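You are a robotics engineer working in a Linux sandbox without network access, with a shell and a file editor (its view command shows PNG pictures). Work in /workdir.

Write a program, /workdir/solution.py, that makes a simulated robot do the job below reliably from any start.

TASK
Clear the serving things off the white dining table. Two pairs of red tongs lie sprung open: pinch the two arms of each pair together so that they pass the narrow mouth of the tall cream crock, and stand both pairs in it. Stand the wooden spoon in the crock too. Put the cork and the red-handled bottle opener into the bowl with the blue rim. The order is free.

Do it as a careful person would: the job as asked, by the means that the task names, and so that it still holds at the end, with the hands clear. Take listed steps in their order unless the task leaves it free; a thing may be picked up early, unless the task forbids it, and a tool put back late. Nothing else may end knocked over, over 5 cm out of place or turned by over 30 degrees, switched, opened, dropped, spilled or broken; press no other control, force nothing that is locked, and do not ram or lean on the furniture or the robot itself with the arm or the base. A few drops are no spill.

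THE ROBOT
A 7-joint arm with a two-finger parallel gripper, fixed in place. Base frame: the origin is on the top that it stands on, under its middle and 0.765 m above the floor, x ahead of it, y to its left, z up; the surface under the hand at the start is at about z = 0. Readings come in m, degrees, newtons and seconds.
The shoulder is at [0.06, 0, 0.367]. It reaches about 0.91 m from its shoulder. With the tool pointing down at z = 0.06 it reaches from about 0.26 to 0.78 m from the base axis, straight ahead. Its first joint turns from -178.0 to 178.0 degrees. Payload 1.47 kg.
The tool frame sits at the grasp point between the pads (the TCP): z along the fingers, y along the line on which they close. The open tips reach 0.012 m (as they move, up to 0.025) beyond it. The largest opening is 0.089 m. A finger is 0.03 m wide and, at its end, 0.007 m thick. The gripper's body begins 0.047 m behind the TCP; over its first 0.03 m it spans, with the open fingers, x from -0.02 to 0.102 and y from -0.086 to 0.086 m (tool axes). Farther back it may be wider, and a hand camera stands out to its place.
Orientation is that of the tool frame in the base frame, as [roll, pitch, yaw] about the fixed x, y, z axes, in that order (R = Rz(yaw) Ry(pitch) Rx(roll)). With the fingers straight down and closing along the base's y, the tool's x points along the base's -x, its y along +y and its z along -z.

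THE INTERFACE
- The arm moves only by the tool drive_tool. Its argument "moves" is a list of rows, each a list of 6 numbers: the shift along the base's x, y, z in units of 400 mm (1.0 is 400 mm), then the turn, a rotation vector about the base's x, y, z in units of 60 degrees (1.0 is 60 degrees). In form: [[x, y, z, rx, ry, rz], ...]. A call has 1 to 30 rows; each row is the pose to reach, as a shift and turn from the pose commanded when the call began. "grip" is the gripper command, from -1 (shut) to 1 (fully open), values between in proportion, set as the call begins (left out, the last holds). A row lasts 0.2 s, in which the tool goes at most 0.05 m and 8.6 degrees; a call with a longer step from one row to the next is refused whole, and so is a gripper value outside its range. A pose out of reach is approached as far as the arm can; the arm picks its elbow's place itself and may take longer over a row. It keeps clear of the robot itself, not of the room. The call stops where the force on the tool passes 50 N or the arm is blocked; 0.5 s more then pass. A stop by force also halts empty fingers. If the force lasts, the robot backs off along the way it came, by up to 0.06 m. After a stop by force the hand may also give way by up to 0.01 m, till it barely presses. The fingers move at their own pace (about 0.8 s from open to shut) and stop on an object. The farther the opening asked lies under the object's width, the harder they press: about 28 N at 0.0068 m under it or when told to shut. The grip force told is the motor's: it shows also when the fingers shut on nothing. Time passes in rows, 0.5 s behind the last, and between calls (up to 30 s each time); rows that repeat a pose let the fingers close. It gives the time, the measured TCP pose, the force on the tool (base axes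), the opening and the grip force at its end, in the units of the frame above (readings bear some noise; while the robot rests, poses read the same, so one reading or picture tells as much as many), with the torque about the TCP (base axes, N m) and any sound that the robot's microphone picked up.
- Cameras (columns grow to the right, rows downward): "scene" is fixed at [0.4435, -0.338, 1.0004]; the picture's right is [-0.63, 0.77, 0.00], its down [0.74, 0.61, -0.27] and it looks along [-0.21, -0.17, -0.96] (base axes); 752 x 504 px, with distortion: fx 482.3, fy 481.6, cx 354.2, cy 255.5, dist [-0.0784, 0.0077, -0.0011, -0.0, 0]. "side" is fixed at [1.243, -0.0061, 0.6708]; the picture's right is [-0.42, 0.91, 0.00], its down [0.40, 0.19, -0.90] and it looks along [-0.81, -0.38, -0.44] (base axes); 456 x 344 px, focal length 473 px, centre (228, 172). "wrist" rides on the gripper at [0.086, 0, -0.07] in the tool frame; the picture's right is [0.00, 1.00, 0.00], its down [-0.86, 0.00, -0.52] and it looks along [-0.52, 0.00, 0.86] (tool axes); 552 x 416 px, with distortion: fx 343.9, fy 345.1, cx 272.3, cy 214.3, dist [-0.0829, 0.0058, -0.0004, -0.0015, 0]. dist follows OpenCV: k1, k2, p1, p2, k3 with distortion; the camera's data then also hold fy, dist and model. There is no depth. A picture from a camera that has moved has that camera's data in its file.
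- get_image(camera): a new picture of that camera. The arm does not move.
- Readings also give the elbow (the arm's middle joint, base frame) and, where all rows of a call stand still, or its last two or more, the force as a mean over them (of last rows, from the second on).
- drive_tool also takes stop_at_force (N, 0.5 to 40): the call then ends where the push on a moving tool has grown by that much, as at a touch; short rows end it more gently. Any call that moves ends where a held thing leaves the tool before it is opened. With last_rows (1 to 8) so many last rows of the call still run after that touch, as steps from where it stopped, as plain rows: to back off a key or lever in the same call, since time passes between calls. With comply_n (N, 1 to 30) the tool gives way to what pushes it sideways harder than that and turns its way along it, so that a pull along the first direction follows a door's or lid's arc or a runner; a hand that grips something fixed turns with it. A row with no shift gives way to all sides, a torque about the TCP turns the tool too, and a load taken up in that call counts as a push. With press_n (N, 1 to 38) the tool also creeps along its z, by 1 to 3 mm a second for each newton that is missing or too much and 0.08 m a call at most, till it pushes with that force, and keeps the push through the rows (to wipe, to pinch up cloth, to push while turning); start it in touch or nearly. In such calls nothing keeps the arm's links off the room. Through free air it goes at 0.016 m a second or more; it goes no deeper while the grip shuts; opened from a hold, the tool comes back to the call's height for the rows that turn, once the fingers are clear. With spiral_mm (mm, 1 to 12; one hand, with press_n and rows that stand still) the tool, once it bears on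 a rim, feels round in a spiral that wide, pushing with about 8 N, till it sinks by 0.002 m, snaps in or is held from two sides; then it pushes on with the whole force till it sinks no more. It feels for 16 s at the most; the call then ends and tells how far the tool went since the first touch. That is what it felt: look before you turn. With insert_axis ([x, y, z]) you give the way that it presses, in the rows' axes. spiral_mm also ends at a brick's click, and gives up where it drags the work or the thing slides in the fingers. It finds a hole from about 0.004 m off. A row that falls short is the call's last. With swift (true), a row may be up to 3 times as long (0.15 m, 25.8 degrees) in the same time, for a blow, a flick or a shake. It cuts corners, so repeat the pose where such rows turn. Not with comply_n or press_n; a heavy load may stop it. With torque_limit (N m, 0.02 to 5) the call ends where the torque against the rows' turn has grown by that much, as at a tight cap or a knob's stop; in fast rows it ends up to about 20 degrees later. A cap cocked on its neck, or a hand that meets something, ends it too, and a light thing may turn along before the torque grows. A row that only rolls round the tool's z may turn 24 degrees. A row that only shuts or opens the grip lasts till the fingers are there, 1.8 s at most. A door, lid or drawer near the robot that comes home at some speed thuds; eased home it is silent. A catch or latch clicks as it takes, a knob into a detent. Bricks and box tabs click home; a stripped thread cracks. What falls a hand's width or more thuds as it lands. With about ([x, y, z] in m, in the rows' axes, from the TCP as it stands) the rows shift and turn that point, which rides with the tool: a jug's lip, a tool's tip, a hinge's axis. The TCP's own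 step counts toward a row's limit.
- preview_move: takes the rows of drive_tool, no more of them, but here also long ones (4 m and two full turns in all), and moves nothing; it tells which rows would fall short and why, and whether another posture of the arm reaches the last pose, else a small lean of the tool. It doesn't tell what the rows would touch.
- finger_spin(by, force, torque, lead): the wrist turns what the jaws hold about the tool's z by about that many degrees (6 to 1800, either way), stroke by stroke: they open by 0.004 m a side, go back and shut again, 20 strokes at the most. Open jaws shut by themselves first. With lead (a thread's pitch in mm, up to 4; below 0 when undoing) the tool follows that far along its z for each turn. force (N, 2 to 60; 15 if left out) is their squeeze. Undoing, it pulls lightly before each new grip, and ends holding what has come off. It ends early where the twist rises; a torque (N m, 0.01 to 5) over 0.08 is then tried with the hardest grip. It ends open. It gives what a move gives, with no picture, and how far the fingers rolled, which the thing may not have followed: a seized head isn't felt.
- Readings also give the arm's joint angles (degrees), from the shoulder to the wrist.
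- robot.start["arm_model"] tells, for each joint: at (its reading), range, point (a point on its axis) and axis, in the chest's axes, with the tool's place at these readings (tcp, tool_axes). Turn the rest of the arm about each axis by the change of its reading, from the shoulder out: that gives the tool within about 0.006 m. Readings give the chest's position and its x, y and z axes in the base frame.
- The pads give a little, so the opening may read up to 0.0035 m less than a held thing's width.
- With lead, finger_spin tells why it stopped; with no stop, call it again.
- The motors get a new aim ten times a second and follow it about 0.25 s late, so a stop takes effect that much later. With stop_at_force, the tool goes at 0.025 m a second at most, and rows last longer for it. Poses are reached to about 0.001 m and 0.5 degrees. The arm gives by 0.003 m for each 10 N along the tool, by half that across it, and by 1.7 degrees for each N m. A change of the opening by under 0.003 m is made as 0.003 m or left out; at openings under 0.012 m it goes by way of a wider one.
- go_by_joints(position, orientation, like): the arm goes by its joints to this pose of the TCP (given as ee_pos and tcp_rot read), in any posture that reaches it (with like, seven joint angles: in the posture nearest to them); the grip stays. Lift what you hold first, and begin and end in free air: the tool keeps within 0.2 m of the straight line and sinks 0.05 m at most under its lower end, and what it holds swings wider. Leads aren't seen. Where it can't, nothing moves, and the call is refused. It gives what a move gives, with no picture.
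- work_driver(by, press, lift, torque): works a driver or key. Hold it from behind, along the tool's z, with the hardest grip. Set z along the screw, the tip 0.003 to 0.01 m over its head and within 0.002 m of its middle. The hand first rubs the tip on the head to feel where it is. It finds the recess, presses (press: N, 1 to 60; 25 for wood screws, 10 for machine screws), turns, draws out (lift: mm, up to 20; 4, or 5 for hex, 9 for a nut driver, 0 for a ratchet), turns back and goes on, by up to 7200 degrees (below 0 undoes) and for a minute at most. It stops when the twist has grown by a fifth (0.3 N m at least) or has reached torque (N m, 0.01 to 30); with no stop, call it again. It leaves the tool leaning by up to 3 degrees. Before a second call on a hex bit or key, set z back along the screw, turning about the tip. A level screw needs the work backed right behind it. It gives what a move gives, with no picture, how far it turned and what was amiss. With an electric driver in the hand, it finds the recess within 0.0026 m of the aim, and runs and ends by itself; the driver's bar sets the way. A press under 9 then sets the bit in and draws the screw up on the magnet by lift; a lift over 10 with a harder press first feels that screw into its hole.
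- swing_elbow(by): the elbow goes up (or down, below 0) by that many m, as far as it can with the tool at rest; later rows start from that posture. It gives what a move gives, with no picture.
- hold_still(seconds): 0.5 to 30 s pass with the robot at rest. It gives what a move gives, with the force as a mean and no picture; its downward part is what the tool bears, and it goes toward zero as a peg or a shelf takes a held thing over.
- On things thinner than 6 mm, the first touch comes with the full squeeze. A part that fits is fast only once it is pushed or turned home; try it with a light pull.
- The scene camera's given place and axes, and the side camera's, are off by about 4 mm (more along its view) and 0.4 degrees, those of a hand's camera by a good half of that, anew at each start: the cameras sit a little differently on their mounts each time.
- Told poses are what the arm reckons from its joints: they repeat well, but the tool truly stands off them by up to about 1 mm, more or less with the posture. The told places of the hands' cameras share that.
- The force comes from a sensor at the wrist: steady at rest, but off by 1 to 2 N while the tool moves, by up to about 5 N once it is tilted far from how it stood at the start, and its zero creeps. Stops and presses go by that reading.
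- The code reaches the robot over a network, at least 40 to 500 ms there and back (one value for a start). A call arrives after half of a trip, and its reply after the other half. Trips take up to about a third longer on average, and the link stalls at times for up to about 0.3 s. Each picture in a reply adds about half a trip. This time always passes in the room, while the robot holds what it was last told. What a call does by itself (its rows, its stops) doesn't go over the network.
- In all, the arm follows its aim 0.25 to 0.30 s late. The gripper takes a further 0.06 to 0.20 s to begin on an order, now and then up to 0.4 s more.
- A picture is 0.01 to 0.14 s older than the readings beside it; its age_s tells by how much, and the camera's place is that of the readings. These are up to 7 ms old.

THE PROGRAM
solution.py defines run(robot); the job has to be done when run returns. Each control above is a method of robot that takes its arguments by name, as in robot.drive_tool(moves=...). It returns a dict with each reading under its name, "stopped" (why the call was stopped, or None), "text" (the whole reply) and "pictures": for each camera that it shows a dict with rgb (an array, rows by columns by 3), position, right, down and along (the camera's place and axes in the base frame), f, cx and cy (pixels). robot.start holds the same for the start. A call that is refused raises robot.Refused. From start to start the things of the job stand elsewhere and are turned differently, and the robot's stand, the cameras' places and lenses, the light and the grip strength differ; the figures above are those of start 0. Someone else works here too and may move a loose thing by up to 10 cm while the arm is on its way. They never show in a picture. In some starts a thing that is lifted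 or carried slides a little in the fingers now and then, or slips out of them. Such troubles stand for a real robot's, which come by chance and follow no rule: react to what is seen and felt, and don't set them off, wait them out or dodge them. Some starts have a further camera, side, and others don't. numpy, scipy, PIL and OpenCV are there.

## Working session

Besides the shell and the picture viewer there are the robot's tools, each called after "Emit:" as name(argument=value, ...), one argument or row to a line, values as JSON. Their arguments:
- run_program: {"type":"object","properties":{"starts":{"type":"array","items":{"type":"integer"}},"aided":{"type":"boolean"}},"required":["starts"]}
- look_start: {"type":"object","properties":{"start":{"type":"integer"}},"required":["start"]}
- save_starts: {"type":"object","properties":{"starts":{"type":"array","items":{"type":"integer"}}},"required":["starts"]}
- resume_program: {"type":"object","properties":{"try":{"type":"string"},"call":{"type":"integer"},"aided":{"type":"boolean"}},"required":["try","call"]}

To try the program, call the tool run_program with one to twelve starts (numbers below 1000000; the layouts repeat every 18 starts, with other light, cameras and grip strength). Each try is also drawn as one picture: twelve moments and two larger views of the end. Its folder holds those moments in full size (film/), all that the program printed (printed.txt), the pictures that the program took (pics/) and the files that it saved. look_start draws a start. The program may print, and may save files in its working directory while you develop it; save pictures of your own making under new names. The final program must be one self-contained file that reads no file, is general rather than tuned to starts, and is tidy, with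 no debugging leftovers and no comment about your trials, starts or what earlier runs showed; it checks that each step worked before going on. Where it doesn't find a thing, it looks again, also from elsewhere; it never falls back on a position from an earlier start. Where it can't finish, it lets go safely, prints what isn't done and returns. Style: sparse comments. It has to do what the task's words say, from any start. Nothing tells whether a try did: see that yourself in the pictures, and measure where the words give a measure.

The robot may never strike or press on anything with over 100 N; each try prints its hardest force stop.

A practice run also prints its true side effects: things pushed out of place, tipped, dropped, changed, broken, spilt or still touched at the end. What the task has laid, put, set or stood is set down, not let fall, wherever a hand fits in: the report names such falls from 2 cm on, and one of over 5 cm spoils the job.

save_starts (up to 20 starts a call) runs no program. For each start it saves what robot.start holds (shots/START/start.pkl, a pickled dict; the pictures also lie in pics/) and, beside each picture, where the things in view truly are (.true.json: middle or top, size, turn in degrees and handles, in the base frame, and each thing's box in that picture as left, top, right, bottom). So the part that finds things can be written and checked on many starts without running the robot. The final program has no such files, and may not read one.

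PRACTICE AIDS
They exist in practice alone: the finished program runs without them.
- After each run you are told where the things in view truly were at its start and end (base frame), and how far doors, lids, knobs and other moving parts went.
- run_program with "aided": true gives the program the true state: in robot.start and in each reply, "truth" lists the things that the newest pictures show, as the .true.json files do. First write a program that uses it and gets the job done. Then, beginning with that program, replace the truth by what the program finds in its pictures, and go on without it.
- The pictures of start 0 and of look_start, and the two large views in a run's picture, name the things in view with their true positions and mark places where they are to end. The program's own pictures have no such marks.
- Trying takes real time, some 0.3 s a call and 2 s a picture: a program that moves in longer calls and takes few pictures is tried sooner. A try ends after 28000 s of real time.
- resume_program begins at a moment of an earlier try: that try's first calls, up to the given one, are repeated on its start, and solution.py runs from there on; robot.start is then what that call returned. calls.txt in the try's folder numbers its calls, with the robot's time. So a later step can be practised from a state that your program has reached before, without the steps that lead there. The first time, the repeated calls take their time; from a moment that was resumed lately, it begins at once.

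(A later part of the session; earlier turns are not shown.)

```bash
cd /workdir && cat src/40_job.py
```

```text
# ---------------------------------------------------------------- the job

ORDER = (OPENER, CORK, SPOON, TONGS)
PARKED = rad([0, -35, 0, 125, 0, 90, 0])
COLUMN = np.array([(0.06, 0, z) for z in (0.13, 0.19, 0.25)])
CLEAR_HEIGHT = 0.56
RIM_OPENING = 0.032
PATIENCE = 9
Held = collections.namedtuple("Held", "kind grip")


def possible(plan, *arguments):
    """The plan's result, or None if there is no way."""
    try:
        return plan(*arguments)
    except NoWay:
        return None


def gripping(opening):
    """The hand's spheres for work close to the table."""
    hand = hand_spheres(opening)
    hand[len(PALM):, 3] -= 0.0015
    return hand


class Job:
    def __init__(self, robot):
        self.robot = robot
        self.arm = Arm(robot.start)
        self.planner = Planner(self.arm)
        self.driver = Driver(robot, self.arm)
        eye = robot.start["pictures"]["wrist"]
        self.mount = inv(self.driver.tool) @ frame(eye["position"], eye["right"], eye["along"])
        self.scene_shift, self.aligned = np.zeros(3), False
        self.drawn = np.zeros(2)
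        self.world = self.scene = self.held = self.rest = self.bearing = self.behind_crock = None

    # ------------------------------------------------------------ moving

    def hand(self):
        hand = hand_spheres(self.driver.opening)
        return np.r_[hand, carried(*self.held)] if self.held else hand

    def holding(self):
        return self.held is not None and self.driver.opening > 0.55 * self.held.kind.held_width

    def checked(self, stopped):
        if self.held and not self.holding():
            raise Trouble("it slipped out of the fingers")
        if stopped:
            raise Trouble(f"the arm was stopped ({stopped})")

    def move(self, poses, speed=0.12, guard=None):
        self.checked(self.driver.through(poses, speed, guard))

    def feel(self, poses, speed, force):
        """Moves until something is touched; tells whether it was."""
        touched = self.driver.through(poses, speed, force) is not None
        self.checked(None)
        return touched

    def choose(self, room, ways, hand, accept=None):
        """The best way that the arm can follow, and the posture to begin it in."""
        which, paths, costs = self.planner.postures(room, ways, hand, self.driver.joints)
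        refused = set()
        for k in np.argsort(costs):
            if which[k] not in refused and len(refused) < 10:
                if accept is None or accept(ways.tracks[which[k]]):
                    return ways.tracks[which[k]], paths[k, 0]
                refused.add(which[k])
        raise NoWay("the arm cannot get there")

    def clear(self, room, poses, hand, leeway):
        return self.planner.straight(room, self.driver.joints, poses, hand)[0].min() > -leeway

    def go(self, q):
        room, hand, target = self.world.room(), self.hand(), self.arm.tool_at(q)

        def toll(tools):
            xy = carry(tools @ self.held.grip, self.held.kind.balance * X[None])[:, 0, :2]
            return 4 * ramp(-depth_in(self.world.table, xy), -0.12, 0).mean()

        for _ in range(4):
            gaps, end = self.planner.straight(room, self.driver.joints, [target], hand)
            if self.arm.apart(end, q) < 0.035 and gaps.min() > min(gaps[0], gaps[-1], 0.02) - 0.003:
                return self.move([target], 0.16)
            if self.follow(self.planner.route(room, self.driver.joints, q, hand, toll if self.held else None)):
                return
        raise Trouble("the arm does not keep to its way")

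    def follow(self, waypoints):
        """Joint moves in short legs; tells whether the elbow and wrist kept to them."""
        for a, b in zip(waypoints, waypoints[1:]):
            legs = np.linspace(a, b, int(np.abs((b - a) * JOINT_WEIGHT).max() / rad(30)) + 2)
            for start, end in zip(legs, legs[1:]):
                self.checked(self.driver.swing(start, end))
                if self.arm.apart(self.driver.joints, end) > 0.035:
                    return False
        return True

    def withdraw(self):
        """Backs the hand out into free air."""
        room, tool = self.world.room(), self.driver.tool
        if room.hand_gap(tool, self.hand()) < 0.025:
            goals = [shifted(tool, 0.09 * unit(up * Z - back * tool[:3, 2])) for up, back in ((1, 0), (1, 1), (0, 1))]
            gaps = [self.planner.straight(room, self.driver.joints, [T], self.hand())[0] for T in goals]
            self.driver.through([goals[np.argmax([g.mean() + g.min() for g in gaps])]], 0.025, 10)

    # ------------------------------------------------------------ looking

    def hiders(self, q):
        centres, radii, _ = self.arm.spheres(self.arm.frames(q), hand_spheres(self.driver.opening))
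        return np.r_[COLUMN, centres], np.r_[[0.07] * len(COLUMN), radii]

    def scene_view(self):
        picture = dict(self.robot.get_image(camera="scene")["pictures"]["scene"])
        picture["position"] = picture["position"] + self.scene_shift
        self.scene = View(picture, *self.hiders(self.driver.joints), False)
        return self.scene

    def wrist_view(self):
        fingers = hand_spheres(self.driver.opening)[len(PALM):]
        picture = self.robot.get_image(camera="wrist")["pictures"]["wrist"]
        return View(picture, carry(self.driver.tool, fingers[:, :3]), fingers[:, 3], True)

    def table_points(self):
        xy = self.world.chart.xy[::10, ::10].reshape(-1, 2)
        xy = xy[self.world.on_table(xy)]
        return np.c_[xy, np.zeros(len(xy))]

    def park(self):
        """Folds the arm away where it hides least of the table."""
        now = self.driver.joints
        pixels = self.scene.pixels(self.table_points())
        postures = np.array([PARKED + (a, 0, 0, 0, 0, 0, now[6]) for a in rad(np.arange(-160, 161, 10))])
        postures = postures[self.world.room().arm_gap(self.arm, postures, self.hand()) > 0.02]
        self.go(min(postures, key=lambda q: sample(self.scene.balls(*self.hiders(q)).astype("f"), pixels).mean()
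                    + 0.03 * abs(q[0] - now[0])))

    def peer_at(self, point, distances):
        """A picture of this place from the hand's camera."""
        room, ways = self.world.room(), []
        for a, pitch, distance in itertools.product(rad(np.arange(0, 360, 30)), rad([88, 75, 60]), distances):
            along = np.cos(pitch) * heading(a) - np.sin(pitch) * Z
            if room.gap(point - np.linspace(0.1, distance, 12)[:, None] * along, 0.02 * np.ones(12), 0) > 0:
                eye = frame(point - distance * along, np.cross(along, Z), along)
                ways.append(([eye @ inv(self.mount)], 1 - np.sin(pitch) + distance))
        self.go(self.choose(room, gather(ways), self.hand() + (0, 0, 0, 0, 0.03))[1])
        self.driver.grip(OPEN)
        return self.wrist_view()

    def sweep(self, found):
        """Looks the table over with the hand's camera, first where the scene camera sees least."""
        points = self.table_points()
        worth = 1.2 - sample(self.world.open_table(self.scene).seen, self.scene.pixels(points))
        near = norm(points[:, None] - points, axis=-1) < 0.16
        for _ in range(7):
            best = np.argmax(near @ worth)
            worth[near[best]] = 0
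            try:
                if found(self.peer_at(points[best], (0.42, 0.52))):
                    return True
            except NoWay:
                continue
        return False

    def take_stock(self):
        self.park()
        for rim in self.world.survey(self.scene_view()):
            known = self.world.vessels.get(rim)
            if known is not None and self.world.spot_vessel(self.peer_at(np.r_[known, rim.height], (0.3, 0.4)), rim):
                continue
            self.world.vessels.pop(rim, None)
            self.sweep(lambda view: self.world.spot_vessel(view, rim))
        if not self.aligned:
            self.align_cameras()
            self.take_stock()

    def align_cameras(self):
        """Shifts the scene camera so that it agrees with the hand's camera about the vessels."""
        shifts, self.aligned = [], True
        for rim, before in list(self.world.vessels.items()):
            if self.world.spot_vessel(self.peer_at(np.r_[before, rim.height], (0.26, 0.32, 0.4)), rim):
                shifts.append(self.world.vessels[rim] - before)
        shifts = [shift for shift in shifts if norm(shift) < 0.025]
        if shifts:
            self.scene_shift[:2] = np.mean(shifts, 0)

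    def find_vessel(self, view, rim):
        """Finds the vessel anew; tells how far it is from where it was."""
        before = self.world.vessels[rim]
        if not (self.world.spot_vessel(view, rim) or self.world.spot_vessel(self.scene_view(), rim)):
            raise Trouble(f"the {rim.name} is not where it was")
        return norm(self.world.vessels[rim] - before)

    def find_grip(self, view, wide):
        """Finds how the held thing sits in the fingers now."""
        (kind, grip), tool = self.held, self.driver.tool
        at, quality = in_hand(view, kind, tool @ grip, spot(tool, 0.01 * Z), wide)
        if quality > 0.5:
            self.held = Held(kind, inv(tool) @ at)
        elif not wide:
            self.find_grip(view, True)
        else:
            raise Trouble("it has turned too far in the fingers")

    # ------------------------------------------------------------ taking

    def plan_grip(self, thing, final):
        kind, world = thing.kind, self.world
        room, ways = world.room(thing), grips(thing, final)
        if final and kind in FOR_BOWL:
            task, prices = self.bowl_task(kind), {}
            able, _ = self.planner.shortlist(room, ways, gripping(kind.span), len(ways.prices))
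            ways = Ways(ways.tracks[able], ways.prices[able])
            for k, track in enumerate(ways.tracks):
                grip = grip_of(thing, track[-1])
                key = (*np.round(9 * grip[:3, 0]), round(100 * inv(grip)[0, 3]))
                if key not in prices:
                    best, price = self.planner.shortlist(*task(grip), 1)
                    prices[key] = min(price[best], default=np.inf)
                ways.prices[k] += prices[key]

        def accept(track):
            grip = grip_of(thing, track[-1])
            if room.hand_gap(track, gripping(grip_opening(kind, grip))).min() < 0:
                return False
            return not final or possible(self.plan_bowl if kind in FOR_BOWL else self.plan_crock, kind, grip)

        return self.choose(room, ways, gripping(kind.span), accept)

    def refind(self, view, thing):
        world = self.world
        seen, quality = settle(world.open_table(view, thing), thing, 0.008)
        if thing.kind is CORK or quality < thing.kind.sure:
            seen = world.spot_thing(view, thing.kind, Chart(thing.middle[:2], 0.3, 0.002), thing)
        if seen is None:
            world.mistakes.append((thing.kind, thing.middle[:2]))
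            raise Trouble("it is not where it was seen")
        world.note(seen, thing)
        return seen

    def take(self, thing, final, track, q):
        for _ in range(6):
            if track is None:
                track, q = self.plan_grip(thing, final)
            if q is not None:
                opening = grip_opening(thing.kind, grip_of(thing, track[-1]))
                self.go(q)
                self.driver.grip(opening)
            above = self.wrist_view()
            before, thing = thing, self.refind(above, thing)
            track, q = followed(track, before, thing), None
            if track is None or not self.clear(self.world.room(thing), track, gripping(opening), 0.002):
                track = None
                continue
            self.move(track[:-1], 0.05)
            self.move(track[-1:], 0.025, 6)
            if between_pads(above, self.world.open_table(self.wrist_view(), thing), thing, spot(track[-1], 0.01 * Z)):
                return self.lift(thing, track[0])
            self.move(track[:1], 0.06)
        raise Trouble("it does not stay where it was seen")

    def lift(self, thing, above):
        kind = thing.kind
        self.driver.grip(0)
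        if not 0.6 < self.driver.opening / kind.held_width < 1.3:
            self.driver.grip(kind.span)
            raise Trouble("the fingers did not close on it")
        self.held = Held(kind, grip_of(thing, self.driver.tool))
        self.rest = shifted(self.held_at(), -thing.middle * (1, 1, 0))
        self.world.taken_up(thing)
        self.move([above], 0.06)
        if kind not in FOR_BOWL:
            self.find_grip(self.wrist_view(), True)

    # ------------------------------------------------------------ setting down

    def release(self, opening):
        self.driver.grip(opening)
        self.held = None

    def set_down(self, tool, beyond):
        """Lowers the held thing to this pose of the tool or a little beyond; tells how far short it came to rest."""
        if not self.feel([raised(tool, 0.012)], 0.025, 3.5):
            self.feel([raised(tool, -beyond)], 0.008, 2.5)
        return self.driver.tool[2, 3] - tool[2, 3]

    def bowl_task(self, kind):
        """A function that gives the room, the ways into the bowl and the hand for a grip."""
        world = self.world
        if BOWL_LIP not in world.vessels:
            raise NoWay("the bowl was not found")
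        room, hand = world.room(emptied=BOWL_LIP), gripping(kind.held_width + BOWL_RELEASE)
        taken = np.vstack([np.zeros((0, 3)), *world.laid.values(), *world.bumps])
        return lambda grip: (room, into_bowl(kind, grip, world.bowl, taken), hand)

    def plan_bowl(self, kind, grip):
        return self.choose(*self.bowl_task(kind)(grip))

    def lay_in_bowl(self):
        kind, world = self.held.kind, self.world
        for leeway in (0.012, 0.012, 0.012, 0.018, 0.028):
            track, q = self.plan_bowl(*self.held)
            self.go(q)
            planned = world.bowl
            moved = self.find_vessel(self.wrist_view(), BOWL_LIP)
            track = shifted(track, np.r_[world.bowl - planned, 0])
            hand = gripping(kind.held_width + BOWL_RELEASE)
            if moved > 0.02 or not self.clear(world.room(emptied=BOWL_LIP), track, hand, 0.004):
                continue
            self.move(track[:1], 0.06)
            if self.set_down(track[-1], 0.003) > leeway:
                cloud = carry(self.held_at(), kind.cloud)
                world.bumps.append(cloud[cloud[:, 2] < cloud[:, 2].min() + 0.005].mean(0) - (*world.bowl, 0))
            elif self.over_bowl():
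                break
            self.move(track[:1], 0.06)
        else:
            raise Trouble("it could not be lowered into the bowl")
        self.release(self.driver.opening + BOWL_RELEASE)
        self.move(track[:1], 0.05)
        if not world.spot_in_bowl(self.wrist_view(), kind):
            raise Trouble("it does not show in the bowl")

    def over_bowl(self):
        """Whether the bowl is still under the hand, as far as the hand's camera can tell from here."""
        view = self.wrist_view()
        xy, score, visible = find_rim(view, BOWL_LIP, self.world.bowl, 0.02)
        if score < 0.3 and (view.place[2] < BOWL_RIM + 0.04 or visible < 0.2):
            return view.mean("blue", view.silhouette([BOWL + (*self.world.bowl, 0)], np.eye(4))) > 0.02
        return score > 0.3 and norm(xy - self.world.bowl) < 0.012

    def slot(self, kind):
        return SPOON_SLOT if kind is SPOON else TONGS_SLOTS[self.world.stood.count(TONGS)]

    def plan_crock(self, kind, grip):
        world = self.world
        if CROCK_LIP not in world.vessels:
            raise NoWay("the crock was not found")
        room = world.room(emptied=CROCK_LIP)
        outward = np.arctan2(*(world.crock - self.arm.shoulder[:2])[::-1])
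        bearings = [(outward + rad(a), abs(a + 15) / 40) for a in range(-60, 61, 15)]
        if world.stood:
            bearings = [(self.bearing + rad(a), abs(a) / 5) for a in (0, -12, 12, -25, 25)]
        return self.choose(room, into_crock(kind, grip, world.crock, bearings, self.slot(kind)), hand_spheres(0.036),
                           lambda track: room.hand_gap(track[:3], carried(kind, grip)).min() > 0)

    def stand_in_crock(self):
        kind, world = self.held.kind, self.world
        for dodge in DODGES:
            track, q = self.plan_crock(*self.held)
            bearing = np.arctan2(*(track[3] - track[2])[1::-1, 3])
            self.go(q)
            view = self.wrist_view()
            self.find_grip(view, True)
            if self.find_vessel(view, CROCK_LIP) < 0.025 and self.insert(bearing, dodge):
                break
        else:
            raise Trouble("it could not be lowered into the crock")
        self.release(self.driver.opening + 0.018)
        self.move([self.driver.tool @ pose(-0.1 * Z)], 0.05)

    def held_at(self):
        return self.driver.tool @ self.held.grip

    def clearance(self):
        """How high the held thing's tip is over the crock's floor."""
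        return spot(self.held_at(), self.held.kind.tip * X)[2] - CROCK_FLOOR

    def insert(self, bearing, dodge):
        """Lowers the held thing to the crock's floor; where that fails, it is drawn out again."""
        kind, world = self.held.kind, self.world
        slot = self.slot(kind)
        entry = standing(kind, world.crock, bearing, np.add(slot.entry, dodge))

        def tool(at, length):
            return drawn_out(at, length) @ inv(self.held.grip)

        def reaches_floor():
            self.feel([tool(entry, HOVER), tool(entry, 0.035)], 0.025, 4.5)
            for line in slot.leans if self.clearance() < 0.05 else ():
                self.feel([tool(standing(kind, world.crock, bearing, line), 0.035)], 0.02, 5)
                self.feel([tool(self.held_at(), -0.018 - self.clearance())], 0.012, 3)
                if self.clearance() < 0.011:
                    break
            return self.clearance() < 0.025 and inside_crock(self.wrist_view(), kind, world.crock, self.held_at())

        behind = -0.07 * heading(bearing)
        self.move([shifted(tool(entry, HOVER), behind)], 0.1)
        if not self.feel([tool(entry, HOVER)], 0.025, 4):
            self.find_grip(self.wrist_view(), False)
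            self.bearing = self.bearing if world.stood else bearing
            world.stood.append(kind)
            if reaches_floor():
                return True
            self.move([tool(entry, max(self.clearance(), 0.04)), tool(entry, HOVER)], 0.05)
            world.stood.pop()
        self.move([shifted(tool(entry, HOVER), behind)], 0.06)
        return False

    def lay_on_table(self):
        """Lays the held thing on a free place, turned so that it can be taken well."""
        kind, grip = self.held
        world, room = self.world, self.world.room()
        opening = grip_opening(kind, grip)
        points = self.table_points()
        points = points[world.on_table(points[:, :2], 0.07) & (np.abs(norm(points, axis=1) - 0.55) < 0.2)][::2]
        ways = []
        for point, turn in itertools.product(points, rad(np.arange(-180, 180, 20))):
            at = pose(point, turn * Z) @ self.rest
            spheres = carry(at, kind.spheres[:, :3])
            spare = min(room.tree.query(spheres)[0].min(), room.distance(spheres).min(), 0.09)
            if spare > 0.045 and world.on_table(spheres[:, :2], 0.035).all():
                wrist = point if kind in FOR_BOWL else spot(at, -0.08 * X)
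                price = 6 * max(abs(norm(wrist[:2]) - 0.48) - 0.08, 0) - 12 * spare
                price += 0.15 * abs(turn) + norm(point - self.driver.tool[:3, 3])
                ways += [(track_to(raised(at, drop) @ inv(grip), 0.08 * Z), price + 30 * drop) for drop in (0.002, 0.012)]
        ways = gather(ways)

        def retakable(track):
            return possible(self.plan_grip, Thing(kind, track[-1] @ grip), True)

        try:
            track, q = self.choose(room, ways, gripping(opening), retakable)
        except NoWay:
            track, q = self.choose(room, ways, gripping(opening))
        self.go(q)
        self.set_down(track[-1], 0.015)
        self.release(opening)
        self.move(track[:1], 0.05)

    # ------------------------------------------------------------ making room

    def slides(self, crock, shift):
        """Whether the crock's way over the table is free."""
        room, foot = self.world.room(CROCK_LIP), CROCK[CROCK[:, 2] < 0.07]
        way = np.concatenate([foot + (*xy, 0) for xy in np.linspace(crock, crock + shift, 6)[1:]])
        return (min(room.tree.query(way)[0].min(), room.distance(way).min()) > 0.008
                and self.world.on_table(crock + shift, 0.08))

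    def plan_draw(self, crock, shift):
        tracks, prices = on_rim(crock, unit(np.r_[shift, 0]))
        tracks = np.concatenate([tracks, shifted(tracks, np.r_[shift, 0])[:, ::-1]], 1)
        return self.choose(self.world.room(CROCK_LIP), Ways(tracks, prices), hand_spheres(RIM_OPENING))

    def way_aside(self, thing):
        """Where to draw the empty crock, so that the hand gets at a thing behind it."""
        world, options = self.world, []
        if world.stood or CROCK_LIP not in world.vessels:
            raise NoWay("the hand cannot get at it")
        crock, ways = world.crock, grips(thing, False)
        for a, length in itertools.product(rad(np.arange(0, 360, 15)), (0.04, 0.06, 0.08, 0.1)):
            shift = length * heading(a)[:2]
            if self.slides(crock, shift):
                with world.crock_at(crock + shift):
                    best, prices = self.planner.shortlist(world.room(thing), ways, gripping(thing.kind.span), 12)
                options += [(prices[best].mean() - 0.1 * len(best) + 5 * length, *shift)] if len(best) else []
        for _, *shift in sorted(options)[:12]:
            shift = np.array(shift)
            with world.crock_at(crock + shift):
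                helps = possible(self.plan_grip, thing, False)
            if helps and possible(self.plan_draw, crock, shift) and possible(self.plan_draw, crock + shift, -shift):
                return shift
        raise NoWay("the hand cannot get at it")

    def draw_crock(self, shift):
        world, driver = self.world, self.driver
        planned = world.crock
        track, q = self.plan_draw(planned, shift)
        self.go(q)
        driver.grip(RIM_OPENING)
        if self.find_vessel(self.wrist_view(), CROCK_LIP) > 0.015:
            raise Trouble("the crock is not where it was")
        track = shifted(track, np.r_[world.crock - planned, 0])
        self.move(track[:1], 0.05)
        self.move(track[1:3], 0.025, 4)
        driver.grip(0)
        pinched = 0.005 < driver.opening < 0.016
        if pinched:
            self.feel([raised(T, 0.003) for T in track[2:4]], 0.025, 20)
            self.move([raised(driver.tool, -0.003)], 0.02)
            gone = (driver.tool - track[2])[:2, 3]
            world.vessels[CROCK_LIP], self.drawn = world.crock + gone, self.drawn + gone
        driver.grip(RIM_OPENING)
        self.move([raised(driver.tool, 0.06)], 0.05)
        if not pinched:
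            raise Trouble("the fingers did not close on the crock's wall")

    def put_crock_back(self):
        ways = [share * spot(pose(turn=rad(a) * Z), np.r_[-self.drawn, 0])[:2]
                for share, a in itertools.product((1, 0.8, 0.6), (0, 12, -12))]
        for shift in ways:
            if self.slides(self.world.crock, shift) and possible(self.plan_draw, self.world.crock, shift):
                return self.draw_crock(shift)
        raise NoWay("there is no way to put it back")

    # ------------------------------------------------------------ the whole

    def look_for(self, kind):
        """Looks for a thing that the scene camera does not show on the table."""
        world = self.world

        def spotted(view):
            thing = world.spot_thing(view, kind, world.chart)
            if thing:
                world.note(thing)
            return thing is not None

        if kind in FOR_BOWL and BOWL_LIP in world.vessels:
            if world.spot_in_bowl(self.peer_at(np.r_[world.bowl, 0.03], (0.3, 0.4)), kind):
                return
        world.mistakes = [mistake for mistake in world.mistakes if mistake[0] is not kind]
        if not self.sweep(spotted):
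            raise NoWay("it was not found")

    def plan_any(self, things):
        """One of the things, whether it can go straight to its place, and how to take it."""
        kind = things[0].kind
        finals = (False,) if kind is self.behind_crock and kind not in FOR_BOWL else (True, False)
        for final, thing in itertools.product(finals, things):
            plan = possible(self.plan_grip, thing, final)
            if plan:
                return thing, final, *plan
        return None

    def clear_away(self, kind, turn):
        world = self.world
        if not world.lying(kind):
            self.look_for(kind)
        things = world.lying(kind)[::(-1) ** turn]
        if not things:
            return
        plan = self.plan_any(things) if world.unplaced(kind) else None
        if plan is None:
            thing = self.refind(self.peer_at(things[0].middle, (0.3, 0.4, 0.5)), things[0])
            plan = self.plan_any([thing])
            if plan is None:
                self.draw_crock(self.way_aside(thing))
                self.behind_crock = kind
                return
        self.take(*plan)
        self.behind_crock = None
        if not plan[1]:
            self.lay_on_table()
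        elif kind in FOR_BOWL:
            self.lay_in_bowl()
        else:
            self.stand_in_crock()

    def recover(self):
        """Ends with an empty hand in free air."""
        if not self.holding():
            self.held = None
        self.withdraw()
        if self.held:
            try:
                self.lay_on_table()
            except Trouble:
                if self.holding():
                    self.driver.through([raised(self.driver.tool, -0.6)], 0.025, 3)
                self.release(self.driver.opening + 0.02)
                self.withdraw()

    def undone(self):
        world = self.world
        kinds = [kind for kind in ORDER if not world or world.unplaced(kind) or world.lying(kind)]
        return kinds + [CROCK_LIP] * bool(norm(self.drawn) > 0.025)

    def next_due(self, setbacks):
        due = [item for item in self.undone() if setbacks[item] < PATIENCE]
        item = min(due, key=lambda item: setbacks[item] // 4, default=None)
        return CROCK_LIP if CROCK_LIP in due and item is not self.behind_crock else item

    def run(self):
        self.move([raised(self.driver.tool, CLEAR_HEIGHT - self.driver.tool[2, 3])])
        self.world = World(self.scene_view())
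        setbacks = collections.Counter()
        for _ in range(40):
            item = None
            try:
                self.take_stock()
                item = self.next_due(setbacks)
                if item is None:
                    return
                if item is CROCK_LIP:
                    self.put_crock_back()
                else:
                    self.clear_away(item, setbacks[item])
            except (Trouble, self.robot.Refused) as trouble:
                print(f"{item.name if item else 'looking round'}: {trouble}")
                setbacks[item] += 2 if isinstance(trouble, NoWay) else 1
                self.recover()


def run(robot):
    job = Job(robot)
    try:
        job.run()
    except (Trouble, robot.Refused) as trouble:
        print(f"Stopped: {trouble}")
    left = ["putting the crock back" if item is CROCK_LIP else item.name for item in job.undone()]
    print("Not done: " + ", ".join(left) if left else "All done.")
```

```bash
cd /workdir && cat src/30_vision.py
```

```text
# ---------------------------------------------------------------- pictures

def ramp(value, low, high):
    return np.clip((value - low) / (high - low), 0, 1).astype(np.float32)


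def blur(layer, sigma):
    return cv2.GaussianBlur(layer, (0, 0), sigma)


def disc(radius):
    return cv2.getStructuringElement(cv2.MORPH_ELLIPSE, (2 * int(radius) + 1,) * 2)


def sample(layer, pixels):
    rows = pixels.reshape(-1, pixels.shape[-2], 2)
    return cv2.remap(layer, rows, None, cv2.INTER_LINEAR).reshape(pixels.shape[:-1] + layer.shape[2:])


class View:
    """A picture with its camera, its colours weighed against white, and what the robot leaves visible."""

    def __init__(self, picture, centres, radii, on_hand):
        self.place = np.array(picture["position"])
        self.axes = np.array([picture[name] for name in ("right", "down", "along")])
        self.focal = np.array([picture["f"], picture.get("fy", picture["f"])])
        self.centre = np.array([picture["cx"], picture["cy"]])
        self.lens = picture.get("dist", np.zeros(5))
        rgb = np.asarray(picture["rgb"], np.float32)
        self.shape = rgb.shape[:2]
        pale = rgb[np.ptp(rgb, axis=2) <= max(0.25 * rgb.mean(), np.percentile(np.ptp(rgb, axis=2), 10))]
        white = np.median(pale[pale.sum(1) >= np.percentile(pale.sum(1), 60)], 0) + 1
        r, g, b = blur(rgb / white, 0.6).transpose(2, 0, 1)
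        self.light = (r + g + b) / 3
        warm, yellow = (r - g) / (r + g + 0.05), (g - b) / (g + b + 0.05)
        red = ramp(warm - 0.65 * np.maximum(yellow, 0), 0.05, 0.22)
        self.layers = {"red": red, "wood": ramp(np.minimum(yellow / 0.21, warm / 0.13), 0.35, 0.75) * (1 - red),
                       "leaf": ramp(np.minimum(-warm, yellow), 0.015, 0.05), "blue": (b - r) / (b + r + 0.1),
                       "tint": np.hypot(warm, yellow), "light": self.light, "shade": np.log(g + 0.05)}
        self.layers["plain"] = ramp(self.light, 0.25, 0.4) * ramp(-self.layers["tint"], -0.14, -0.09)
        self.layers["pale"] = ramp(-np.abs(warm), -0.14, -0.09)
        self.layers["grain"] = blur(np.abs(self.layers["shade"] - blur(self.layers["shade"], 2.5)), 1)
        hidden = self.balls(centres, radii + (0.004 if on_hand else 0.012)) > 0
        if on_hand:
            hidden &= (self.light < 0.5) & (red + self.layers["wood"] < 0.3)
        self.seen = (~hidden).astype(np.float32)
        self._slopes = {}

    def without(self, mask):
        view = copy.copy(self)
        view.seen = self.seen * (cv2.dilate(mask, disc(3)) == 0)
        return view

    def pixels(self, P):
        x, y, z = np.moveaxis((P - self.place) @ self.axes.T, -1, 0)
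        x, y = x / np.maximum(z, 1e-4), y / np.maximum(z, 1e-4)
        r = np.minimum(x * x + y * y, 2.5)
        k1, k2, p1, p2, k3 = self.lens
        gain = 1 + r * (k1 + r * (k2 + r * k3))
        lens = np.stack([x * (gain + 2 * p1 * y + 2 * p2 * x) + p2 * r,
                         y * (gain + 2 * p1 * y + 2 * p2 * x) + p1 * r], -1)
        return np.where(z[..., None] > 0.005, np.clip(lens * self.focal + self.centre, -9000, 9000), -9000).astype("f")

    def balls(self, centres, radii):
        mask = np.zeros(self.shape, np.uint8)
        for centre, radius in zip(centres, radii):
            if (centre - self.place) @ self.axes[2] > radius + 0.005:
                rim = carry(frame(centre, centre - self.place, self.axes[0]), circle(radius, 0, 14)[:, [2, 0, 1]])
                cv2.fillConvexPoly(mask, cv2.convexHull(np.round(self.pixels(rim)).astype(np.int32)), 1)
        return mask

    def silhouette(self, parts, T, screens=()):
        """The pixels that convex parts cover, but for those where a screen stands in front."""
        mask = np.zeros(self.shape, np.uint8)
        shapes = [(carry(T, part), value) for value, group in enumerate((screens, parts)) for part in group]
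        for points, value in sorted(shapes, key=lambda shape: -norm(shape[0].mean(0) - self.place)):
            corners = self.pixels(points)
            if np.abs(corners).max() < 2000:
                cv2.fillConvexPoly(mask, cv2.convexHull(np.round(corners * 8).astype(np.int32)), value, shift=3)
        return mask

    def outline(self, shape, T):
        """Points on the outline of the coloured parts, and the outward normals there, as long as their share."""
        points, normals = [np.zeros((1, 3))], [np.zeros((1, 2))]
        for part in shape.coloured:
            corners = self.pixels(carry(T, part))
            hull = cv2.convexHull(corners, returnPoints=False).ravel()
            for i, j in zip(hull, np.roll(hull, -1)) if np.abs(corners).max() < 2000 else ():
                along = corners[j] - corners[i]
                count = int(norm(along) / 7) + 1
                points.append(np.linspace(part[i], part[j], 2 * count + 1)[1::2])
                normals.append(np.tile([along[1], -along[0]], (count, 1)) / count)
        points, normals = np.concatenate(points), np.concatenate(normals)
        mask = self.silhouette(shape.coloured, T, shape.steel).astype("f")
        inner, outer = (sample(mask, (self.pixels(carry(T, points)) + step * unit(normals + 1e-9)).astype("f"))
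                        for step in (-0.7, 2))
        free = (inner > 0.3) & (outer < 0.5)
        free[0] = True
        return points[free], normals[free].astype("f")

    def slope(self, colour, sigma):
        if (colour, sigma) not in self._slopes:
            down, right = np.gradient(blur(self.layers[colour], sigma))
            self._slopes[colour, sigma] = np.dstack([right, down]) * 2.5 * sigma
        return self._slopes[colour, sigma]

    def mean(self, layer, mask):
        return np.sum(self.layers[layer] * self.seen * mask) / (np.sum(self.seen * mask) + 3)

    def match(self, shape, T, strict=1.0):
        """How well the colour fills the thing's silhouette and no more, and which share of it is visible."""
        inside = self.silhouette(shape.coloured, T, shape.steel)
        band = cv2.dilate(inside, disc(6)) - cv2.dilate(inside, disc(2))
        within, around = self.mean(shape.colour, inside), self.mean(shape.colour, band)
        points = np.concatenate([np.linspace(part.min(0), part.max(0), 2 + int(np.ptp(part[:, 0]) / 0.01))
                                 for part in shape.coloured])
        return within - strict * around, sample(self.seen, self.pixels(carry(T, points))).mean()


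class Chart:
    """A square map of a level plane."""

    def __init__(self, middle, reach, cell):
        self.cell = cell
        steps = np.arange(-reach, reach + cell / 2, cell)
        self.xy = np.stack(np.meshgrid(steps, steps), -1) + middle

    def pixels(self, view, height):
        return view.pixels(np.dstack([self.xy, np.full(self.xy.shape[:2], height)]))

    def peaks(self, score, count, apart):
        """The best places, with their rows and columns."""
        score = score.copy()
        for _ in range(count):
            index = np.unravel_index(score.argmax(), score.shape)
            yield self.xy[index], index
            score[norm(self.xy - self.xy[index], axis=-1) < apart] = -9


# ---------------------------------------------------------------- finding things

def nudges(T, pivot, moves, amounts):
    """T after small moves (rows of shift and turn) about the pivot, one result for each row of amounts."""
    twists = amounts @ moves
    M = np.tile(np.eye(4), (len(amounts), 1, 1))
    M[:, :3, :3] = Rotation.from_rotvec(twists[:, 3:]).as_matrix()
    M[:, :3, 3] = twists[:, :3] + pivot - M[:, :3, :3] @ pivot
    return M @ T


def fit(views, shape, T, pivot, moves, coarse):
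    """The pose near T whose outline lies best on the colour's edges; moves are the likely errors."""
    rng = np.random.default_rng(0)
    moves = np.array(moves)
    mean, spread = np.zeros(len(moves)), np.eye(len(moves))
    for sigma, count in ((coarse, 700), (coarse / 2, 250), (1.2, 160), (1.2, 120)):
        best = nudges(T, pivot, moves, mean[None])[0]
        outlines = [view.outline(shape, best) for view in views]
        for _ in range(4):
            amounts = rng.multivariate_normal(mean, spread, count)
            poses = nudges(T, pivot, moves, amounts)
            score = -0.002 * (amounts ** 2).sum(1)
            for view, (points, normals) in zip(views, outlines):
                slopes = sample(view.slope(shape.colour, sigma), view.pixels(carry(poses, points)))
                score -= (slopes * normals).sum((1, 2)) / (norm(normals, axis=1).sum() + 1)
            elite = amounts[np.argsort(-score)[:max(count // 12, 14)]]
            mean, spread = elite.mean(0), 1.6 * np.cov(elite.T) + 1e-5 * np.eye(len(moves))
    return nudges(T, pivot, moves, mean[None])[0]


def sliding(shift, turn):
    return [np.r_[shift * X, 0, 0, 0], np.r_[shift * Y, 0, 0, 0], np.r_[0, 0, 0, turn * Z]]


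def head_first(view, thing):
    """The opener, turned round if its steel head shows at the handle's other end."""
    grain = view.layers["grain"] * cv2.erode(view.seen, disc(4))
    both = [thing.at, thing.at @ pose(0.088 * X, np.pi * Z)]
    heads = [view.silhouette(OPENER.shape.steel[1:], T) for T in both]
    ahead, behind = (np.sum(grain * head) / (head.sum() + 1) for head in heads)
    return Thing(OPENER, both[int(behind > ahead + 0.012)])


def settle(view, thing, shift):
    """The thing where it fits best on the table nearby, and how surely it is there."""
    kind = thing.kind
    thing = head_first(view, thing) if kind is OPENER else thing
    coarse = np.clip(shift * view.focal[0] / norm(thing.middle - view.place), 3, 10)
    moves = sliding(shift, min(shift / (kind.tip - kind.balance), 0.3))
    thing = Thing(kind, fit([view], kind.shape, thing.at, thing.middle, moves, coarse))
    quality, visible = view.match(kind.shape, thing.at)
    around = cv2.dilate(view.silhouette(kind.shape.coloured, thing.at), disc(9))
    plain = view.without(thing.mask(view)).mean("plain", around)
    return thing, quality * min(visible / 0.7, 1) * min(plain / 0.75, 1)


def between_pads(above, close, thing, pivot):
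    """Whether the thing still lies where it did before the hand came down."""
    shape = thing.kind.shape
    moves = sliding(0.003, rad(1)) + [np.r_[0.003 * Z, 0, 0, 0], np.r_[0, 0, 0, rad(1) * thing.at[:3, 1]]]
    at = fit([above, close], shape, thing.at, pivot, moves, 10.0)
    alone = fit([close], shape, at, pivot, sliding(0.004, rad(1.5)), 10.0)
    quality, visible = close.match(shape, alone)
    moved = norm(spot(alone @ inv(at), pivot) - pivot)
    return quality > 0.4 and visible > 0.25 and moved < 0.006


def in_hand(view, kind, at, pivot, wide):
    """Where a held thing fits best near the pose 'at', and how well; it may have slid and turned between the pads."""
    along, across, up = at[:3, :3].T
    # The spoon is seen nearly end on: a slide hardly shows, and a shadow on its handle can pass for its tip.
    slide, doubt = (0.0008, 0.4) if kind is SPOON else (0.005, 0)
    moves = [np.r_[slide * along, 0, 0, 0], np.r_[0.003 * up, 0, 0, 0], np.r_[0, 0, 0, rad(3) * across],
             np.r_[0.002 * across, 0, 0, 0], np.r_[0, 0, 0, rad(0.5) * up], np.r_[0, 0, 0, rad(2) * along]]
    starts = [(0, 0, 0)]
    if wide:
        starts += [(0, 2, 0), (0, -2, 0), (2.5, 0, 0), (-2.5, 0, 0), (0, 0, 2.5), (0, 0, -2.5), (0, 0, 5), (0, 0, -5)]
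    poses = [fit([view], kind.held_shape, T, pivot, moves, 7.0)
             for T in nudges(at, pivot, np.array(moves[:3]), np.array(starts))]
    past_tip = view.pixels(carry(np.array(poses), kind.tip * X[None])) + np.float32([(0, k) for k in range(12, 50, 6)])
    unexplained = sample(view.layers[kind.shape.colour], past_tip).mean(1)
    qualities = [view.match(kind.held_shape, T, 0.6)[0] for T in poses]
    best = poses[np.argmax(qualities - doubt * unexplained - 0.006 * norm(starts, axis=1))]
    return best, view.match(kind.held_shape, best, 0.3)[0]


def inside_crock(view, kind, crock, at):
    """Whether the crock is under the hand, with its near rim in front of the held thing."""
    x, _, z = spot(inv(at), (*crock, CROCK_RIM))
    strip = [[(x, y, z + out) for y in np.linspace(-0.005, 0.005, 9)] for out in np.linspace(0.03, 0.056, 14)]
    covered = sample(view.layers[kind.shape.colour], view.pixels(carry(at, np.array(strip)))).max(1).min()
    return covered < 0.4 and find_rim(view, CROCK_LIP, crock, 0.012)[1] > 0.15


def leaning_opener(view, bowl):
    """The pose in which the opener leans in the bowl, with its head down or up."""
    red, fits = blur(view.layers["red"], 2), []
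    for side in (1, -1):
        poses = np.array([pose((*bowl, 0), a * Z) @ pose((-side * 0.027, 0, 0.052), side * rad(31) * Y) @ pose(-0.07 * X)
                          for a in rad(np.arange(0, 360, 6))])
        guess = poses[sample(red, view.pixels(carry(poses, np.linspace(0.005 * X, 0.085 * X, 12)))).mean(1).argmax()]
        at = fit([view], OPENER.shape, guess, spot(guess, 0.045 * X), sliding(0.008, 0.15), 6.0)
        fits.append((view.match(OPENER.shape, at)[0] - 10 * abs((inv(guess) @ at)[0, 3]), at))
    return max(fits, key=lambda pair: pair[0])[1]


def resting(kind):
    """The ways in which the kind lies on the table with its middle over the origin."""
    flat = [pose(turn=a * Z) @ pose((-kind.balance, 0, kind.height)) for a in rad(np.arange(0, 360, 5))]
    return [frame(kind.tip * Z, Z, X)] + flat[:36:6] if kind is CORK else flat


def search(view, kind, chart, allowed):
    """The thing of this kind that shows best on the chart with its middle in an allowed place, or None."""
    layer = blur(sample(view.layers[kind.shape.colour] * view.seen, chart.pixels(view, kind.height)), 0.8)
    half = int((max(kind.tip - kind.balance, kind.balance - kind.back) + 0.03) / chart.cell)
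    poses, scores = resting(kind), []
    for T in poses:
        inside = np.zeros((2 * half + 1,) * 2, np.uint8)
        for part in kind.shape.coloured:
            corners = np.round((carry(T, part)[:, :2] / chart.cell + half) * 8).astype(np.int32)
            cv2.fillConvexPoly(inside, cv2.convexHull(corners), 1, shift=3)
        band = cv2.dilate(inside, disc(0.024 / chart.cell)) - cv2.dilate(inside, disc(0.01 / chart.cell))
        scores.append(cv2.filter2D(layer, -1, np.float32(inside / inside.sum() - 1.5 * band / band.sum())))
    scores = np.array(scores)
    score = np.where(allowed(chart.xy), scores.max(0), -1)
    best, found = kind.sure, None
    for xy, index in chart.peaks(score, 4, 0.03):
        own = scores[(slice(None), *index)]
        for k in ([0, 1 + own[1:].argmax()] if kind is CORK else [own.argmax()]) if score[index] > 0.15 else ():
            thing, quality = settle(view, Thing(kind, pose((*xy, 0)) @ poses[k]), 0.007)
            quality -= 0.06 * (kind is CORK and k > 0)
            if quality > best and allowed(thing.middle[:2]):
                best, found = quality, thing
    return found


# A cue is a radius that is lower in the layer than the rim, by how much at best, and the cue's weight.
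Rim = collections.namedtuple("Rim", "name layer height radius cues sure")
CROCK_LIP = Rim("crock", "shade", CROCK_RIM, 0.042, ((0.034, 0.25, 0.3), (0.039, 0.1, 0.35), (0.0445, 0.06, 0.35)), 0.36)
BOWL_LIP = Rim("bowl", "blue", BOWL_RIM, BOWL_RADIUS, ((0.0595, 0.04, 0.6), (0.0715, 0.04, 0.4)), 0.48)


def find_rim(view, rim, middle, reach, allowed=None):
    """The middle of a vessel's rim within reach, how well it fits, and how much of the rim is visible."""
    rays = circle(1, 0, 48)[:, :2]
    for cell in (max(reach / 250, 0.0012), 0.0005):
        edge = int(0.075 / cell) + 1
        chart = Chart(middle, reach + edge * cell, cell)
        pixels = chart.pixels(view, rim.height)
        size = len(pixels) - 2 * edge

        def on_ring(layer, radius):
            return [layer[edge + j:edge + j + size, edge + i:edge + i + size]
                    for i, j in np.round(rays * radius / cell).astype(int)]

        seen = sample(view.seen, pixels) > 0.99
        pale = sample(view.layers["pale"], pixels)
        layer = blur(sample(view.layers[rim.layer], pixels), 0.6)
        score, visible = np.zeros((2, size, size), np.float32)
        for radius, full, weight in rim.cues:
            rings = [on_ring(m, r) for m in (layer, seen) for r in (rim.radius, radius)]
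            for a, b, a_seen, b_seen, clean in zip(*rings, on_ring(pale, rim.radius)):
                score += weight * np.tanh((a - b) / full) * (a_seen & b_seen) * clean
                visible += weight * (a_seen & b_seen)
        places = chart.xy[edge:-edge, edge:-edge]
        ranking = np.where(allowed(places) if allowed else True, score / np.maximum(visible, 34), -1)
        row, column = np.unravel_index(ranking.argmax(), score.shape)
        middle, reach = places[row, column], 0.005
    return middle, score[row, column] / max(visible[row, column], 18), visible[row, column] / len(rays)


def find_bouquet(view, chart):
    """The middle of the leaves and how much of them is visible."""
    pixels = chart.pixels(view, 0.31)
    seen = sample(view.seen, pixels)
    crown = disc(0.09 / chart.cell).astype("f")
    score = cv2.filter2D(seen * (sample(view.layers["leaf"], pixels) - 0.25), -1, crown / crown.sum())
    xy, index = next(chart.peaks(score, 1, 0))
    return xy, seen[norm(chart.xy - xy, axis=-1) < 0.1].mean() * (score[index] > 0.05)


def find_table(view, chart):
    """The outline of the table's visible part."""
    white = sample((view.light > 0.7) * (view.layers["tint"] < 0.07) * view.seen, chart.pixels(view, 0)) > 0.5
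    white = cv2.morphologyEx(white.astype(np.uint8), cv2.MORPH_OPEN, disc(0.015 / chart.cell))
    count, labels, stats, _ = cv2.connectedComponentsWithStats(cv2.dilate(white, disc(0.03 / chart.cell)))
    if count < 2:
        raise Trouble("the table is not in view")
    top = chart.xy[(labels == 1 + stats[1:, cv2.CC_STAT_AREA].argmax()) & (white > 0)]

    def edge(angle):
        """The longest straight end of the white in this direction, and how far out it lies."""
        out = top[::3] @ heading(angle)[:2]
        counts, steps = np.histogram(out, np.arange(np.median(out), out.max() + 0.03, 0.004))
        drops = (counts[:-3] - 3 * counts[3:]) * 3 * chart.cell ** 2 / 0.004
        return drops.max(), steps[drops.argmax() + 3]

    sides = np.arange(4) * np.pi / 2
    turn = max(rad(np.arange(0, 90, 1.0)), key=lambda a: sum(edge(a + side)[0] for side in sides))
    for angle, (length, out) in [(turn + side, edge(turn + side)) for side in sides]:
        if length > 0.15:
            top = top[top @ heading(angle)[:2] < out]
    return cv2.convexHull(top.astype("f"))[:, 0]


def find_clutter(view, chart, table):
    """Points on what lies on the table and is not known."""
    odd = sample((1 - view.layers["plain"]) * view.seen, chart.pixels(view, 0.012)) > 0.35
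    odd = np.uint8(odd & (depth_in(table, chart.xy) > 0.012))
    odd = cv2.morphologyEx(cv2.morphologyEx(odd, cv2.MORPH_CLOSE, disc(0.009 / chart.cell)),
                           cv2.MORPH_OPEN, disc(0.012 / chart.cell))
    xy = chart.xy[::2, ::2][cv2.dilate(odd, disc(1))[::2, ::2] > 0]
    return np.c_[xy, np.full(len(xy), 0.024)]


def depth_in(outline, xy):
    """How far points lie inside a convex outline."""
    sides = unit(np.roll(outline, -1, 0) - outline)
    inward = np.c_[-sides[:, 1], sides[:, 0]]
    return (xy @ inward.T - (outline * inward).sum(1)).min(-1)
```

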